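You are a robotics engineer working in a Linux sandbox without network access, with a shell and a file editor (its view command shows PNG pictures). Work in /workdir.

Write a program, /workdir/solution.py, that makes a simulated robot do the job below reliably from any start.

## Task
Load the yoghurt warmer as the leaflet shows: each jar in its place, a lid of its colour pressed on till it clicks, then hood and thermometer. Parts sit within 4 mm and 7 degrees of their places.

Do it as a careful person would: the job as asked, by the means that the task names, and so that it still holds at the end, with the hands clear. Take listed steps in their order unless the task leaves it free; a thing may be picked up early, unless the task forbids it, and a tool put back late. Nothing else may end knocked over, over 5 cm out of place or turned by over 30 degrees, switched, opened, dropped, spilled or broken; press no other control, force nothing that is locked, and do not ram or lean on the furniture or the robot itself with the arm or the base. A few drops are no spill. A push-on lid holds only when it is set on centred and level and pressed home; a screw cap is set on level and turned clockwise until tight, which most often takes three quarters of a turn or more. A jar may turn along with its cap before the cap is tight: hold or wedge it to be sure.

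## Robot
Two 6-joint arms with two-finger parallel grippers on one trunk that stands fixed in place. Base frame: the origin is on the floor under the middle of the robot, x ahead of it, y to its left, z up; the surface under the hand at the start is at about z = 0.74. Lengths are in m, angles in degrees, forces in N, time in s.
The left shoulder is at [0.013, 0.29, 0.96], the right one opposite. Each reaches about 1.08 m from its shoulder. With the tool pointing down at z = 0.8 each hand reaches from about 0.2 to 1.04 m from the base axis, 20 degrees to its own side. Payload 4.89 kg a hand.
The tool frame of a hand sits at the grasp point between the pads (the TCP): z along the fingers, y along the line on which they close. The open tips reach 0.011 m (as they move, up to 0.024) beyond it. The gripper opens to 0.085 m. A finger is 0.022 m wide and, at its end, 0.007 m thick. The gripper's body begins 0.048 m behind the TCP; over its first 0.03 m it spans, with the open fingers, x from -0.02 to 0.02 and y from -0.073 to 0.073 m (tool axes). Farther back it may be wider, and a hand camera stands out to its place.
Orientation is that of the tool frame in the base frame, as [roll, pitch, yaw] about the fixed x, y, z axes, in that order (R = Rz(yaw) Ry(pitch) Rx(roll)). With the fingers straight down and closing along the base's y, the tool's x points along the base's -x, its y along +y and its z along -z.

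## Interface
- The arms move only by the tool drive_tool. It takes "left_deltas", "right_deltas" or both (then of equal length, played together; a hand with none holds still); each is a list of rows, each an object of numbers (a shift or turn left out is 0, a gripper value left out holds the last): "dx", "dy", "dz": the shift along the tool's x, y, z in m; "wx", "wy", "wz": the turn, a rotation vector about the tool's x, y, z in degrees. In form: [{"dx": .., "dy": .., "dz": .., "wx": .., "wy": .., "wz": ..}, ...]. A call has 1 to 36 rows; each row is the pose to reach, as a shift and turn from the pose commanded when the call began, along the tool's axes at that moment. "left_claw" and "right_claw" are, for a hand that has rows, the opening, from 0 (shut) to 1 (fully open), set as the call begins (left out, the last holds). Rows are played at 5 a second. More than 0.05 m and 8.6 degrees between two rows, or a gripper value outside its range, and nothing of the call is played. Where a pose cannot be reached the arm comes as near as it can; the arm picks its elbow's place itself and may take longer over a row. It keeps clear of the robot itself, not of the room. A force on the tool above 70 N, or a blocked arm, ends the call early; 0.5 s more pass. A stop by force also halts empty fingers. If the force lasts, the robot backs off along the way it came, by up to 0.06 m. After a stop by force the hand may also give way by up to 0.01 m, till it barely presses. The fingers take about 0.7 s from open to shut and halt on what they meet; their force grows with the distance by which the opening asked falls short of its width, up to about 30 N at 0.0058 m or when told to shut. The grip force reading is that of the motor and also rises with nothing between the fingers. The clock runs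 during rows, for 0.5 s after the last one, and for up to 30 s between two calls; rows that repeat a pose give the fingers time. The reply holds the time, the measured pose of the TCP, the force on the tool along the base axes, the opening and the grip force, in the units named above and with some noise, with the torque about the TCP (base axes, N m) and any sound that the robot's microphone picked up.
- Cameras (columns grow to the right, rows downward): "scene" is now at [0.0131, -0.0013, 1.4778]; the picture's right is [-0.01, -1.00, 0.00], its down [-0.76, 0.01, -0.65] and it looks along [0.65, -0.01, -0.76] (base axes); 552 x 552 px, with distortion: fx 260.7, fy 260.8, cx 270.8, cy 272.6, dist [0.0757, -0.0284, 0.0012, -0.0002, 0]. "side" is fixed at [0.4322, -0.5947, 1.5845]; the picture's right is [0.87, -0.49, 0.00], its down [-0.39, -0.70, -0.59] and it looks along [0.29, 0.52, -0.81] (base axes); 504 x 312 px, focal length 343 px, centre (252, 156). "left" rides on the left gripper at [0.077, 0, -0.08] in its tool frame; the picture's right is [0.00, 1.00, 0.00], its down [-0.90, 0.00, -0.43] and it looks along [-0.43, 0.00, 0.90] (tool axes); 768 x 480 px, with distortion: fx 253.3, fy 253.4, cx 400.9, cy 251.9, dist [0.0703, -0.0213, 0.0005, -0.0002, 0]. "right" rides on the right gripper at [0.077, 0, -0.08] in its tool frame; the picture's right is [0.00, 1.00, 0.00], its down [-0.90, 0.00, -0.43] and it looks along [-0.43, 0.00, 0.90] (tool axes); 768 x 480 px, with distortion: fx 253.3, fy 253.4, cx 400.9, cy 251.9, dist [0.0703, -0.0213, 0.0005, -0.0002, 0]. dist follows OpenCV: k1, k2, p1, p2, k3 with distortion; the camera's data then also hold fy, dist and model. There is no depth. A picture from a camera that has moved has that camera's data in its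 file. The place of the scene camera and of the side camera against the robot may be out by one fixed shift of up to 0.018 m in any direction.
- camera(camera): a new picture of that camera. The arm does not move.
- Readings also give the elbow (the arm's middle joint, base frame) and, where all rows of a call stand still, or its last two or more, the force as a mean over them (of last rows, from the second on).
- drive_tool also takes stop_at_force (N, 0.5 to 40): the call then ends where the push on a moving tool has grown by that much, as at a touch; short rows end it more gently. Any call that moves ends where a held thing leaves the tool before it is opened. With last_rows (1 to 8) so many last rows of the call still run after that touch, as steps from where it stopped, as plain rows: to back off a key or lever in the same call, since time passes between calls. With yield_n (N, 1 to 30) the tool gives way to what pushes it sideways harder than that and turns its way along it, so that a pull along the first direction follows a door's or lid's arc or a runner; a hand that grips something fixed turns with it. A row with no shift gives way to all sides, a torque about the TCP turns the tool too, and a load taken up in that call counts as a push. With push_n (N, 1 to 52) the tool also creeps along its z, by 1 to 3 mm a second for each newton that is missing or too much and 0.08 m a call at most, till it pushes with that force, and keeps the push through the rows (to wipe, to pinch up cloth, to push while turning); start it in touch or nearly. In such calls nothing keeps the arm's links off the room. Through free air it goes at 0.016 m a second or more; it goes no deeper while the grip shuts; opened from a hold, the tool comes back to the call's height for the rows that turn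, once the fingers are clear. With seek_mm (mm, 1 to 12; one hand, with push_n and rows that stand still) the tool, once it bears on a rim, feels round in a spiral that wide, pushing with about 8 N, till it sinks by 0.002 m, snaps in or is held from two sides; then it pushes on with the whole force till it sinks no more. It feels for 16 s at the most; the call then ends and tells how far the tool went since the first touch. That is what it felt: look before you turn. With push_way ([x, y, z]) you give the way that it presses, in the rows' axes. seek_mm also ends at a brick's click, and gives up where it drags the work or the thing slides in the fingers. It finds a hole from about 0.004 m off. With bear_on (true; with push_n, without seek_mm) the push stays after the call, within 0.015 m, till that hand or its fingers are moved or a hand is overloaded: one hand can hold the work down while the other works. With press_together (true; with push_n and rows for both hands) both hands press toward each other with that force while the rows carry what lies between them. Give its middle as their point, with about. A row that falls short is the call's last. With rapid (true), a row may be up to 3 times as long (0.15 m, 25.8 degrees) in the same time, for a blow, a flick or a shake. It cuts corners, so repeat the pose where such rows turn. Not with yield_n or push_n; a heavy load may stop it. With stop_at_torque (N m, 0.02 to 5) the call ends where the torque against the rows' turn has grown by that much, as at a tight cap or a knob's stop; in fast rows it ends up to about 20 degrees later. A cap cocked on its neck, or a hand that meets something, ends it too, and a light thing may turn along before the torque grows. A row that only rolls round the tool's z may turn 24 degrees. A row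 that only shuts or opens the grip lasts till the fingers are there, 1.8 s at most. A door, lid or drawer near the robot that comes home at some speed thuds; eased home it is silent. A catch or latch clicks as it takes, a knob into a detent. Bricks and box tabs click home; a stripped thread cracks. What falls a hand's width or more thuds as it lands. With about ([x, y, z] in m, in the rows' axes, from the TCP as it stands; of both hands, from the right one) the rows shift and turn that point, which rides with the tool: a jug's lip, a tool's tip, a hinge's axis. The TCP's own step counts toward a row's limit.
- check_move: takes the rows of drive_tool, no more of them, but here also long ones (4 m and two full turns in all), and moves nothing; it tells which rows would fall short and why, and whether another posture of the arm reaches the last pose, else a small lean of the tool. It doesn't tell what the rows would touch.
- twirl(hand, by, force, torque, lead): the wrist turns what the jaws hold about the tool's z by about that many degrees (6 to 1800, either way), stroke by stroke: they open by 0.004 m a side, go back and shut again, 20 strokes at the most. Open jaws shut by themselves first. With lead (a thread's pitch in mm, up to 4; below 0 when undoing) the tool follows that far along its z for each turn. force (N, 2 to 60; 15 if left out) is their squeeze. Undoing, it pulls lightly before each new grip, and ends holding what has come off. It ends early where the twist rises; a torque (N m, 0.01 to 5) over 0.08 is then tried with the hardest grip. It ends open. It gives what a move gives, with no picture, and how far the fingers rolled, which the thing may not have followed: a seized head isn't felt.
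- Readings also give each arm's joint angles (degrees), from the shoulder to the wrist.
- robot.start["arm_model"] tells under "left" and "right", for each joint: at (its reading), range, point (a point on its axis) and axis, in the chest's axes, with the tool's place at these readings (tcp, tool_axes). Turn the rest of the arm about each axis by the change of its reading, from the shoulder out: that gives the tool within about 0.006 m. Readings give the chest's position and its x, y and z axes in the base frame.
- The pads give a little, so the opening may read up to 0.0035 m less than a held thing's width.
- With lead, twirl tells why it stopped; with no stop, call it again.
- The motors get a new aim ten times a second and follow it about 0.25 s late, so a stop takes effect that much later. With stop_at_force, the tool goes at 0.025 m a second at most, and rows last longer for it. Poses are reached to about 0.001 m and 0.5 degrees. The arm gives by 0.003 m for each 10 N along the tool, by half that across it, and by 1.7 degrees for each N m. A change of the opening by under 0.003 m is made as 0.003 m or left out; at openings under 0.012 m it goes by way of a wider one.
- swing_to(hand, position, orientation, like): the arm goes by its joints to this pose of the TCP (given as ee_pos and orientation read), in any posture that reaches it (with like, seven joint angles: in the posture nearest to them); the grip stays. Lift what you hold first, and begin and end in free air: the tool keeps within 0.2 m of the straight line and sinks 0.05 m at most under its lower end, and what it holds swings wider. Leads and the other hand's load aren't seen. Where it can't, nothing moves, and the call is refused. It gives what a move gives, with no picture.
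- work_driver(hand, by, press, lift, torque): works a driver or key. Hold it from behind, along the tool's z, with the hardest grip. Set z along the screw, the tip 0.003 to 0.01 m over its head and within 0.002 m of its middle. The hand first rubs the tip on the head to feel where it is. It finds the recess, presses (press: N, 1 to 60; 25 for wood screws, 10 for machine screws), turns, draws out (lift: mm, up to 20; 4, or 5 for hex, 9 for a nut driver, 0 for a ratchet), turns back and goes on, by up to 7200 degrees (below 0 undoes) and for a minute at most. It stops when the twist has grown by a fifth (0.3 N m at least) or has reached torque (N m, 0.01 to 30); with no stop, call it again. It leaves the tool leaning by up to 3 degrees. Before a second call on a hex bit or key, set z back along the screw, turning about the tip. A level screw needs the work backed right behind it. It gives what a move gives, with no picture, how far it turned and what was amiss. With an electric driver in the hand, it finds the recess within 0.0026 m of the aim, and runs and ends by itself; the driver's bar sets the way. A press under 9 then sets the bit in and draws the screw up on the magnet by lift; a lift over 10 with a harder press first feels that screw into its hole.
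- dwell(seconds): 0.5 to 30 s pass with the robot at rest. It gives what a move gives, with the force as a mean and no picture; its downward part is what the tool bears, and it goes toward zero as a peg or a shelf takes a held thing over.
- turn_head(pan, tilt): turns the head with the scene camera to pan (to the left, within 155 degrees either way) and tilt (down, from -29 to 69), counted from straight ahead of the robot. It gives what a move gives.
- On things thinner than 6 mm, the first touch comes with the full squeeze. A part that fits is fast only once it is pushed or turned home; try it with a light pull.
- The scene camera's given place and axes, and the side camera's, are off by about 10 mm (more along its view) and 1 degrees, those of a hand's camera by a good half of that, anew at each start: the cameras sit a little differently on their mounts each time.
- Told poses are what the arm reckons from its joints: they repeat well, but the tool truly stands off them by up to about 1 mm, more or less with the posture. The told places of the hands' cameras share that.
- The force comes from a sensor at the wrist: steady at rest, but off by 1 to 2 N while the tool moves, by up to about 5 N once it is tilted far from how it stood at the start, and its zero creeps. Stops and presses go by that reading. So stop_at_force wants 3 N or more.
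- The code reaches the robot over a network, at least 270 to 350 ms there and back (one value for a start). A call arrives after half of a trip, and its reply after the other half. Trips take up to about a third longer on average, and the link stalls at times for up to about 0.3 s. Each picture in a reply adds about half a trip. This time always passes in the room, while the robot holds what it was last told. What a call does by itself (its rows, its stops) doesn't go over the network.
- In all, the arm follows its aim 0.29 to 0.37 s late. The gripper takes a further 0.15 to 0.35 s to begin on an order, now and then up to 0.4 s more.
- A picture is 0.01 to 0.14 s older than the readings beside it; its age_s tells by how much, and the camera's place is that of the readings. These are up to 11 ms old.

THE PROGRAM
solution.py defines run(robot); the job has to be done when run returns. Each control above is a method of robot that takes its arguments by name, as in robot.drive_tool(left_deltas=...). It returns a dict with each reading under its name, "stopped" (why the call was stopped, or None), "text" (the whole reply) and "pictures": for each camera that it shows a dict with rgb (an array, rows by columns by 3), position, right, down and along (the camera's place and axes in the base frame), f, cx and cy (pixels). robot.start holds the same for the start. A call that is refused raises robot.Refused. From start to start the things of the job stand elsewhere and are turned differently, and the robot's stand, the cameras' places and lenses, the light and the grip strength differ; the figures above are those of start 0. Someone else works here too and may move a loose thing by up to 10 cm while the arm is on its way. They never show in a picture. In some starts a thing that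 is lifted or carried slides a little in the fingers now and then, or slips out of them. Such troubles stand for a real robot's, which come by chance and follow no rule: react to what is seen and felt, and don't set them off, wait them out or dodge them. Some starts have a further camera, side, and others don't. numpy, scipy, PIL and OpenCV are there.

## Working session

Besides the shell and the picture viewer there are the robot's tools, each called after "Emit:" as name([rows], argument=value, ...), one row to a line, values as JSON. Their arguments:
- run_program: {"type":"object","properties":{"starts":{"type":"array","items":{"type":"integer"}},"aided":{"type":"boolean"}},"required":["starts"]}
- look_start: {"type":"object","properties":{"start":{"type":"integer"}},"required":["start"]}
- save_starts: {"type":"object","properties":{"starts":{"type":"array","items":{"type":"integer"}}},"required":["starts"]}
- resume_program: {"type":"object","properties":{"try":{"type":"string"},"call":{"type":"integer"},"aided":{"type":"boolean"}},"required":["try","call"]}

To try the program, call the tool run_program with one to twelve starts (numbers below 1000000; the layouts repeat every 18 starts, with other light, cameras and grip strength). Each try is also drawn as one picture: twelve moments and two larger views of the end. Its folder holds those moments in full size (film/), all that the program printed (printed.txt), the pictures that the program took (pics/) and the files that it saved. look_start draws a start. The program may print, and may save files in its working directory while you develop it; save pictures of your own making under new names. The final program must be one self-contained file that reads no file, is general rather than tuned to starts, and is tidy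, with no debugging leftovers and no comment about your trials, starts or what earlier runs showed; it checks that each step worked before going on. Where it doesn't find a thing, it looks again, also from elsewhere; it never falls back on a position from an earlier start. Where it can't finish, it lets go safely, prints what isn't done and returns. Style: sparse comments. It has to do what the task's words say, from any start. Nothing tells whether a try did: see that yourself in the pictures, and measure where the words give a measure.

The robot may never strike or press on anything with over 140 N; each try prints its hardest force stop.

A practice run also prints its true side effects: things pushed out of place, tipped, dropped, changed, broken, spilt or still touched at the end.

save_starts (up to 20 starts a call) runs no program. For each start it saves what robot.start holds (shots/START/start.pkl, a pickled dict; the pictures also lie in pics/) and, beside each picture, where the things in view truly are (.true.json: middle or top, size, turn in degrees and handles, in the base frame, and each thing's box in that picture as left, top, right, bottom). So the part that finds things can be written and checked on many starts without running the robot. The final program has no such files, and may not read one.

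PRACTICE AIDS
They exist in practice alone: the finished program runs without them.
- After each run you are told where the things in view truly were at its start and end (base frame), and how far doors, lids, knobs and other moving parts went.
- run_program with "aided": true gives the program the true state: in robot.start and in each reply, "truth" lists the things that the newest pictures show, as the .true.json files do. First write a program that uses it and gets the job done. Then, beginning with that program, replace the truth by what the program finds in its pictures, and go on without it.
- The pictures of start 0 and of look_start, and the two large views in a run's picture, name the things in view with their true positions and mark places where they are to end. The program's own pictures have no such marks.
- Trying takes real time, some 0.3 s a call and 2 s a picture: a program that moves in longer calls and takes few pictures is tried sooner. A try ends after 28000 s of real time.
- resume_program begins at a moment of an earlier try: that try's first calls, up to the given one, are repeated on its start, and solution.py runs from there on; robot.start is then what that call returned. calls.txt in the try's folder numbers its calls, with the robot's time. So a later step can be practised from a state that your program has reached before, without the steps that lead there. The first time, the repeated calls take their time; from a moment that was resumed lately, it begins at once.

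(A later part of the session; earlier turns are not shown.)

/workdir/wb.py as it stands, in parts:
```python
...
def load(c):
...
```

```bash
cd /workdir && sed -n 1260,1640p solution.py
```

```text
                cost = max(cost, arm.effort(tool.shifted(UP * lift)))
            if cost < np.inf:
                hand = tool(hand_points(grip.width + 6 * MM))
                room = self.room(arm, tool, hand, thing)
                cost += 0.012 / room if room > MM and hand[:, 2].min() > TABLE else np.inf
            self.strains[key] = cost + 0.3 * (grip.depth < 8 * MM)
        return self.strains[key]

    def plan(self, thing, start, goals, steepest=90):
        """The easiest way to carry a thing to one of the goals in a single grip."""
        best = NO_PLAN
        picks = [(self.strain(arm, thing, start, grip) + 0.5 * arm.parked, arm, grip)
                 for arm in self.arms for grip in thing.kind.grips
                 if (goals[0] @ grip.tool).axes[2, 2] < -np.cos(np.radians(steepest))]
        for cost, arm, grip in sorted(picks, key=FIRST):
            if cost >= best.cost:
                break
            for goal in goals:
                twist = 3 - np.sum(start.axes * goal.axes)
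                total = cost + self.strain(arm, thing, goal, grip) + twist / 8
                if total < best.cost:
                    best = Plan(total, arm, thing, grip, start, goal)
        return best

    def free_places(self, thing, yaws):
        """Poses on the bare table, the roomiest and handiest first."""
        places, margin = [], 0.055 if thing.kind.wide else 0.02
        for x, y, yaw in lattice(np.arange(0.45, 1.0, 0.03), np.arange(-0.4, 0.6, 0.03), yaws):
            if cv2.pointPolygonTest(self.outline, (x, y), True) > margin:
                pose = flat((x, y), thing.kind.rest, yaw)
                gap = self.gap(pose(thing.points), thing, 0.07)
                far = max(length(pose.xy - arm.shoulder[:2]) for arm in self.arms)
                cost = 4 * max(far - 0.82, 0) + length(pose.xy - thing.pose.xy) - 6 * gap
                if gap > 0.012 and all(length(pose.xy - xy) > 0.15 for xy in self.blocked):
                    places.append((cost, pose))
        return [pose for _, pose in sorted(places, key=FIRST)]

    def stances(self, thing, place):
        """The poses in which a part can be put down there: right way up, and on its side."""
        if not thing.kind.on_side:
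            return [place], []
        upright = [place.spun(t) for t in range(0, 360, 15)]
        return upright, [pose @ thing.kind.on_side for pose in upright[::3]]

    def plan_relay(self, thing, goals):
        """The first leg of a way by a place on the table, with the cost of all legs."""
        best, kind = NO_PLAN, thing.kind
        turns = np.arange(-90, 90, 15) if kind.wide else np.zeros(1)
        yaws = range(90, 271, 45) if thing is self.thermometer else thing.pose.yaw + turns
        on_end = thing.upset and (thing.pose @ thing.kind.solids[0].frame).lean < 1
        starts = [thing.pose.spun(t) for t in range(0, 360, 30 if on_end else 360)]
        for i, place in enumerate(self.free_places(thing, yaws)[:160:2]):
            if i >= 4 and best.cost < np.inf:
                break
            upright, sides = self.stances(thing, place)
            last = self.plan(thing, place, goals, kind.steepest).cost
            ways = [(upright, last)] + [([side], self.plan(thing, side, upright).cost + last)
                                        for side in sides if thing.upset]
            for (stops, onward), start in product(ways, starts):
                first = self.plan(thing, start, stops) if onward < best.cost else NO_PLAN
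                if first.cost + onward < best.cost:
                    best = first._replace(cost=first.cost + onward)
        return best

    def rise(self, arm):
        arm.move(self.hover(arm, arm.aim), 0.012)

    def close_up(self, arm, thing, grip):
        """The exact pose of a part that lies level, or None if it is not there."""
        kind = thing.kind
        if thing is self.thermometer:
            return self.examine_thermometer(thing.pose, [arm])
        self.travel(arm, self.hover(arm, thing.pose @ grip.tool))
        found = locate(arm.view(), kind.shape, thing.pose, 0.012, FREE if kind.wide else SLIDE,
                       4 * kind.wide, (kind.coarse or []) + kind.shape)
        return found.pose if found.support > 0.45 else None

    def pick(self, arm, thing, grip):
        if arm.opening < 0.08:
            arm.jaws(FULL_OPENING)
        pose = None if thing.upset else self.close_up(arm, thing, grip)
        if not pose and (thing.astray or thing.kind in self.doubtful):
            _, pose = self.examine(thing, thing.pose(thing.middle))
            if pose and self.strain(arm, thing, pose, grip) == np.inf:
                pose = None
        if not pose:
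            thing.move_to(None, thing.pose)
            raise Mishap(f"the {thing.kind.name} is not where it was")
        thing.move_to(None, pose)
        self.grasp(arm, thing, pose, grip)

    def grasp(self, arm, thing, pose, grip, slack=3 * MM):
        tool = pose @ grip.tool
        room = self.room(arm, tool, tool(hand_points(grip.width + 6 * MM)), thing)
        self.travel(arm, self.hover(arm, tool).shifted(UP * 0.005))
        arm.jaws(grip.width + np.clip(room + slack, 6 * MM, 24 * MM))
        if all(arm.lower(tool, force) > slack - MM for force in (5, 8)):
            raise Mishap(f"something is in the way of the {thing.kind.name}")
        arm.jaws(grip.width - 12 * MM)
        if abs(arm.opening + MM - grip.width) > slack:
            raise Mishap(f"the fingers missed the {thing.kind.name}")
        arm.held, arm.grip = thing, grip
        thing.move_to(arm, pose)
        thing.local = thing.local.shifted([0, -thing.local(grip.anchor)[1], 0])
        self.rise(arm)

    def fish_out(self, lid):
        """Pinches a wedged lid by its highest edge and lays it on the table, any way up."""
        top, across = max(lid.pose(lid.points), key=UP.dot), lid.pose.axes[:, 1]
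        hanging = (Frame(top + UP * 5 * MM, np.c_[-UP, across, np.cross(across, UP)])
                   @ Frame([LID_RADIUS, 0, -LID_TOP / 2]))
        picks = [(self.strain(arm, lid, hanging, grip), arm, grip)
                 for arm, grip in product(self.arms, LID_PINCHES)]
        cost, arm, grip = min(picks, key=FIRST)
        if cost == np.inf:
            raise Mishap(f"no hand can take the {lid.kind.name}")
        self.grasp(arm, lid, hanging, grip, 9 * MM)
        self.free_hands()

    def measure_load(self, arm, view):
        """Follows the held thing if it has slid or swung between the fingers."""
        thing, kind = arm.held, arm.held.kind
        if thing is self.thermometer:
            return
        pose = view.tool @ thing.local
        pivot = Frame(pose(arm.grip.anchor), view.tool.axes)
        freedom = (2, 0.3, 4, 0, 4, 2) if kind.wide else (0.1, 0.1, 4, 0, 0, 0)
        fits, swings = [], (0, -5, 5) if kind.wide else (0,)
        for swing, slide in product(swings, (0, -3, 3, -6, 6, -9, 9, 12)):
            guess = pivot @ Frame(UP * slide * MM, turn("y", swing)) @ pivot.inverse() @ pose
            fits.append(fit([view], kind.silhouette or kind.shape, guess, freedom, pivot=pivot))
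            if fits[0].support > 0.8:
                break
        found = max(fits, key=lambda f: f.support + 0.1 * (f is fits[0]))
        if found.support < 0.45:
            return
        slide = pivot.inverse()(found.pose(arm.grip.anchor))[2]
        slid = thing.local.shifted(UP * slide)
        swung = view.tool.inverse() @ found.pose
        if length(swung(thing.points) - slid(thing.points)).max() > 4 * MM:
            thing.local = swung
        elif abs(slide) > 1.5 * MM:
            thing.local = slid

    def peer(self, arm, tool, ahead, aside, lift):
        """A view past the load, taken as far off a tool pose as asked or as there is room for."""
        left = tool.axes[:, 1] * [1, 1, 0]
        shift = np.cross(left, UP) * ahead + left * aside
        for share, extra in product((1, 0.7, 0.3), (0, 0.04)):
            moved = tool.shifted(shift * share + UP * (lift + extra))
            if arm.effort(moved) < np.inf and self.room(arm, moved, arm.body(moved)) > 0.012:
                tool = moved
                break
        self.travel(arm, tool)
        view = arm.view()
        self.measure_load(arm, view)
        return view.without([arm.held])

    def sight(self, arm, host, seat):
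        """Looks at the warmer, the host and the load just before the load goes in."""
        thing, steady = arm.held, False
        if thing.kind.wide:
            ahead = max(0.095 - thing.local(thing.points)[:, 0].max(), -0.03)
            outlooks = [[(ahead + more, aside, lift) for aside in (-0.11, 0.11)]
                        for more, lift in ((0, 0), (0.01, 0), (-0.02, 0), (0.05, 0.04))]
        else:
            outlooks = [[(0.04, 0, 0)], [(0.01, 0.05, 0)], [(-0.015, -0.055, 0)],
                        [(0.03, 0, 0.06)], [(-0.015, 0.055, 0)]]
        for outlook in outlooks:
            above = self.hover(arm, host.pose @ seat @ thing.local.inverse())
            views = [self.peer(arm, above, *offset) for offset in outlook]
            steady = self.find_warmer(views)
            if steady and (host not in self.jars or self.refit(views, host)):
                break
        if not steady:
            raise Mishap(f"the place for the {thing.kind.name} is not in sight")

    def settle(self, arm, goal, depth):
        """Lowers the load into its seat, trying a little aside where it catches on the edge."""
        stride = (6 if arm.held is self.thermometer else 2) * MM
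        for x, y, yaw in NUDGES:
            nudged = goal.spun(yaw).shifted(self.warmer.pose.axes @ [x, y, 0] * stride)
            tool = nudged @ arm.held.local.inverse()
            if x or y or yaw:
                arm.move(tool.shifted(UP * (depth + 6 * MM)), 4 * MM)
            for force in (5, 10):
                left = arm.feel(tool, force)
                if arm.clicked or -8 * MM < left < min(depth / 3, 8 * MM):
                    return True
                if not 0 < left < depth + 5 * MM:
                    return False
        return False

    def let_go(self, arm):
        thing = arm.release()
        arm.jaws(arm.grip.width + 6 * MM)
        return thing

    def insert(self, arm, task, seat):
        for _ in range(3):
            self.sight(arm, task.host, seat)
            goal = task.host.pose @ seat
            self.travel(arm, self.hover(arm, goal @ arm.held.local.inverse()))
            arm.clicked = False
            if self.settle(arm, goal, task.depth):
                self.let_go(arm).move_to(task.host, goal)
            self.rise(arm)
            if not arm.held:
                return
        raise Mishap(f"the {task.kind.name} does not go into its place")

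    def set_down(self, arm, place):
        thing = arm.held
        self.travel(arm, self.hover(arm, place @ thing.local.inverse()))
        self.measure_load(arm, arm.view())
        tool = place @ thing.local.inverse()
        self.travel(arm, self.hover(arm, tool))
        clearance = tool(hand_points(arm.grip.width))[:, 2].min() - TABLE
        left = arm.feel(tool, beyond=clearance if arm.grip.width > STEM_WIDTH else 0)
        # An early touch at a second place means that the load itself hangs lower.
        if left > 8 * MM and not self.blocked:
            self.blocked.append(place.xy)
            raise Mishap(f"something is under the {thing.kind.name}")
        if thing in self.lids and place.lean > 45 and arm.grip.width > LID_TOP:
            # Drawn along on its edge, a lid turns between the fingers and lies down top up.
            arm.press([arm.aim.shifted(-place.axes[:, 2] * min(i, 6) * 4 * MM)
                       for i in range(1, 9)], 15)
            place = place @ thing.kind.on_side.inverse()
        self.let_go(arm).pose = place
        self.rise(arm)

    def press(self, arm, lid):
        """Presses a lid home with the fingertips until it clicks."""
        if not arm.clicked:
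            arm.jaws(0.013)
            axes = arm.aim.axes
            toe = [0.011 * np.clip(-10 * axes[2, 0], -1, 1), 0, tip_reach(0.013)]
            tool = Frame(lid.pose(UP * LID_TOP) - axes @ toe, axes)
            arm.move(tool.shifted(UP * 0.01))
            if abs(arm.feel(tool)) < 4 * MM:
                for force in (28, 40, 52):
                    if not arm.clicked:
                        arm.press([arm.aim] * 8, force)
            arm.move(tool.shifted(UP * 0.033))
        if not arm.clicked:
            raise Mishap(f"the {lid.kind.name} did not click")

    def confirm(self, arm, thing, seat):
        """Checks from above that a fitted part sits in its place."""
        arm.jaws(FULL_OPENING)
        top = np.r_[thing.pose.xy, thing.pose(thing.points)[:, 2].max()]
        if arm.aim.lean < 25 and self.seated(arm.view(), thing, seat):
            return
        for shift in ([-0.04, 0, 0.15], [0, 0.04, 0.17], [0, -0.04, 0.17]):
            view = self.look([arm], top + shift, top)
            if view and self.seated(view, thing, seat):
                return
        raise Mishap(f"the {thing.kind.name} does not sit in its place")

    def seated(self, view, thing, seat):
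        if thing is self.thermometer:
            face = Frame(thing.pose([-DIAL_HALF, 0, 0]))
            found = fit([view], DIAL_FACE, face, SLIDE)
            return found.support > 0.4 and length(found.pose.xy - face.xy) < 4 * MM
        if thing.kind.wide:
            found = fit([view], thing.kind.shape, thing.host.pose @ seat, FREE, (5, 4, 2.5, 1.6))
            error = (thing.host.pose @ seat).inverse() @ found.pose
            if found.support < 0.5 or error.lean > 1.3 or abs(error.origin[2]) > 2.5 * MM:
                return False
        self.find_warmer([view])
        return self.refit([view], thing) and length(thing.local.origin - seat.origin) < 4 * MM

    def goals(self, task):
        turns = (0, 180) if task.kind in (RACK_KIND, HOOD_KIND) else range(0, 360, 15)
        return [(task.host.pose @ task.seat).spun(t) for t in turns]

    def advance(self, tasks):
        """Carries the handiest part to its seat, or else to where a hand can take it there."""
        self.strains.clear()
        pairs = [(thing, task) for thing, task in product(self.standing(), tasks)
                 if thing.kind is task.kind and thing not in self.fitted]
        pairs = [(thing, task) for thing, task in pairs if thing.astray] or pairs
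        self.wanted = (pairs[0][1] if pairs else tasks[0]).kind
        if not pairs:
            raise Mishap(f"no {self.wanted.name} is in sight")
        ways = [(self.plan(thing, thing.pose, self.goals(task), task.kind.steepest), task)
                for thing, task in pairs if not thing.upset] or [(NO_PLAN, tasks[0])]
        plan, task = min(ways, key=lambda way: way[0].cost - 20 * self.goals(way[1])[0].origin[0])
        if plan.cost > 9:
            for thing, some in dict(pairs).items():
                relay = self.plan_relay(thing, self.goals(some))
                if relay.cost < plan.cost:
                    plan, task = relay, None
        _, arm, thing, grip, start, goal = plan
        if not thing:
            if pairs[0][0] not in self.lids or not pairs[0][0].upset:
                raise Mishap(f"no hand can take the {self.wanted.name}")
            self.fish_out(pairs[0][0])
            return
        self.wanted, thing.pose = thing.kind, start
        self.pick(arm, thing, grip)
        if not task:
            self.set_down(arm, goal)
            return
        seat = task.host.pose.inverse() @ goal
        self.insert(arm, task, seat)
        if thing in self.lids:
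            self.press(arm, thing)
        else:
            self.confirm(arm, thing, seat)
        self.fitted.append(thing)
        tasks.remove(task)

    def free_hands(self):
        for arm in self.arms:
            if not arm.held and arm.opening < 0.075:
                arm.jaws(arm.opening + 8 * MM)
            self.rise(arm)
            if arm.held:
                poses = (pose for place in self.free_places(arm.held, range(0, 360, 30))[:600]
                         for pose in sum(self.stances(arm.held, place), []))
                pose = next((p for p in poses if self.strain(arm, arm.held, p, arm.grip) < 7), None)
                if not pose:
                    raise Mishap(f"there is no room to put the {arm.held.kind.name} down")
                self.set_down(arm, pose)

    def persist(self, step):
        """Takes a step; after a mishap it frees the hands, looks round and takes it again."""
        for attempt in range(6):
            try:
                if attempt and self.outline is not None:
                    self.free_hands()
                    self.survey()
                return step()
            except Mishap as mishap:
                print(f"Setback: {mishap}.")
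        raise Stuck

    def install(self, tasks):
        for _ in range(2 * len(tasks) + 8):
            self.persist(lambda: self.advance(tasks))
            if not tasks:
                return
        raise Stuck

    def steps(self, colours):
        yield [Task(RACK_KIND, self.warmer, Frame(UP * WARMER_FLOOR), WARMER_TOP - WARMER_FLOOR)]
        way = np.sign(self.rack.local.axes[0, 0])
        yield [Task(JAR_KINDS[colour], self.rack, Frame([way * x, way * y, 0]), RACK_PLATE)
               for (x, y), colour in zip(HOLES, colours)]
        yield [Task(lid.kind, jar, Frame(UP * LID_SEAT), JAR_TOP - LID_SEAT)
               for lid, jar in zip(self.lids, self.jars)]
        yield [Task(HOOD_KIND, self.warmer, Frame(UP * WARMER_LEDGE), WARMER_TOP - WARMER_LEDGE)]
        yield [Task(THERMOMETER_KIND, self.hood, Frame(UP * (KNOB_TOP + DIAL_HALF), STEM_DOWN),
                    STEM_END - DIAL_HALF)]

    def load_warmer(self):
        for tasks in self.steps(self.persist(self.first_survey)):
            self.install(tasks)

    def withdraw(self):
        self.free_hands()
        for arm in self.arms:
            self.park(arm)


def run(robot):
    job = Job(robot)
    with suppress(Stuck):
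        job.load_warmer()
    with suppress(Stuck):
        job.persist(job.withdraw)
    undone = [thing.kind.name for thing in job.things[3:] if thing not in job.fitted]
    print("Not fitted: " + ", ".join(undone) + "." if undone else "The warmer is loaded.")
```

```bash
cd /workdir && md5sum solution.py runs/043_start66/solution.py runs/044_start77/solution.py; grep -n -E "open\(|pickle|truth|imwrite|\.save" solution.py; for r in 043_start71 044_start75 044_start74; do echo $r; ls runs/$r/pics | grep png | sed 's/.png//; s/_left/L/; s/_right/R/' | tr '\n' ' '; echo; done
```

```text
6e596727ac693156749fc928238c241b  solution.py
6e596727ac693156749fc928238c241b  runs/043_start66/solution.py
6e596727ac693156749fc928238c241b  runs/044_start77/solution.py
043_start71
000L 000R 000_scene 000_side 006R 008R 011R 013R 016R 018R 022L 024L 027L 029L 032L 034L 038R 041R 044R 048L 051L 053L 056L 058L 061L 073R 076R 078R 080R 083R 085R 090L 092L 094L 097L 099L 101L 104L 106L 108L 111L 114L 117L 119L 122L 132L 134L 155L 159R 166R 173R 176R 183R 190R 192R 200R 206R 209R 216R 223R 227L 235L 241L 245R 252R 259R 262L 270L 284L 291L 305L 312L 314L 317L 330L 338L 351R 359R 373R 380R 395L 402L 404L 417L 419L 421L 429L 437L 
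044_start75
000L 000R 000_scene 000_side 006R 008R 011R 014R 016R 019R 023L 025L 028L 030L 033L 035L 039R 042R 044R 048L 051L 054L 057L 059L 062L 074R 077R 079R 081R 084R 086R 091L 093L 095L 098L 100L 102L 105L 107L 109L 111L 114L 116L 120L 123L 133L 135L 142L 144L 152L 159L 161L 169L 176L 178L 186L 193L 195L 203L 209L 211L 219L 226L 228L 236L 243L 245L 253L 267L 275L 288L 296L 310L 317L 331L 338L 353R 361R 370L 378L 391L 399L 401L 407L 412R 414R 424R 433R 
044_start74
000L 000R 000_scene 000_side 006R 008R 011R 013R 016R 018R 022L 024L 027L 030L 032L 035L 039R 042R 044R 048L 051L 053L 056L 058L 061L 076R 078R 080R 083R 085R 087R 092L 094L 097L 099L 101L 103L 106L 108L 110L 112L 115L 117L 119L 122L 124L 126L 128L 131L 139L 147L 155L 157L 164L 167R 175R 182R 184R 192R 198R 203L 210L 217L 220R 228R 235R 237R 244R 251R 253R 261R 267R 269R 277R 291R 298R 313L 326R 328R 330R 332R 334R 336R 341L 343L 345L 347L 349L 351L 353L 356L 359R 361R 363R 365R 367R 369R 371R 373R 375R 378R 381L 388L 402L 409L 424R 431R 445R 452R 467L 474L 476L 482L 484L 486L 495L 502L 
```

```bash
cd /workdir && cat > t52.py <<'E'
import json,numpy as np,cv2
from PIL import Image
def top(f,c,z,r=.2,n=400):
    j=json.load(open(f+'.json'));im=np.array(Image.open(f+'.png').convert('RGB'))
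    g=np.linspace(r,-r,n);P=np.stack(np.meshgrid(c[0]+g,c[1]+g,[z],indexing='ij'),-1)[:,:,0]
    L=(P-j['position'])@np.c_[j['right'],j['down'],j['along']];x,y=L[...,0]/L[...,2],L[...,1]/L[...,2]
    k=j['dist'];r2=np.minimum(x*x+y*y,3);s=1+r2*(k[0]+r2*k[1])
    o=cv2.remap(im,np.float32(j['f']*x*s+j['cx']),np.float32(j['f']*y*s+j['cy']),cv2.INTER_LINEAR)
    cv2.drawMarker(o,(n//2,n//2),(255,0,0));cv2.putText(o,f[9:].replace('/pics',''),(5,15),0,.5,(255,255,0));return o
A=[('043_start71',(.982,.497),.761,'027_left','061_left','094_left'),('044_start75',(.828,.587),.761,'028_left','062_left','095_left'),('044_start74',(.524,.034),.752,'035_left','313_left','351_left')]
Image.fromarray(np.vstack([np.hstack([top('runs/%s/pics/%s'%(d,p),c,z) for p in ps]) for d,c,z,*ps in A])).save('v/b.png')
E
python t52.py
```

```text
(no output)
```

View /workdir/v/b.png

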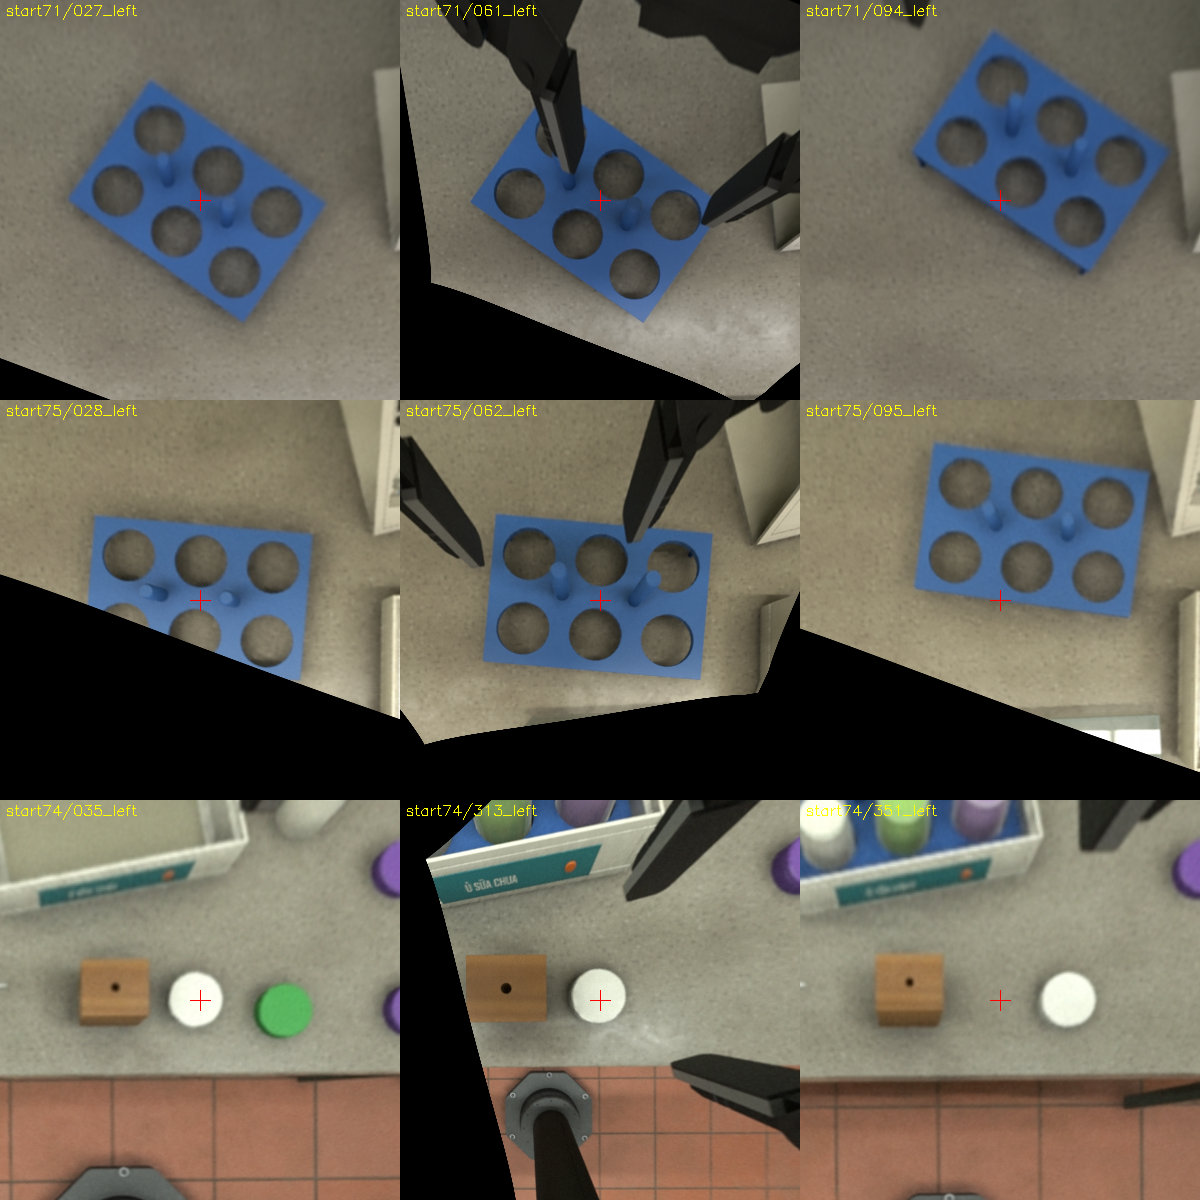

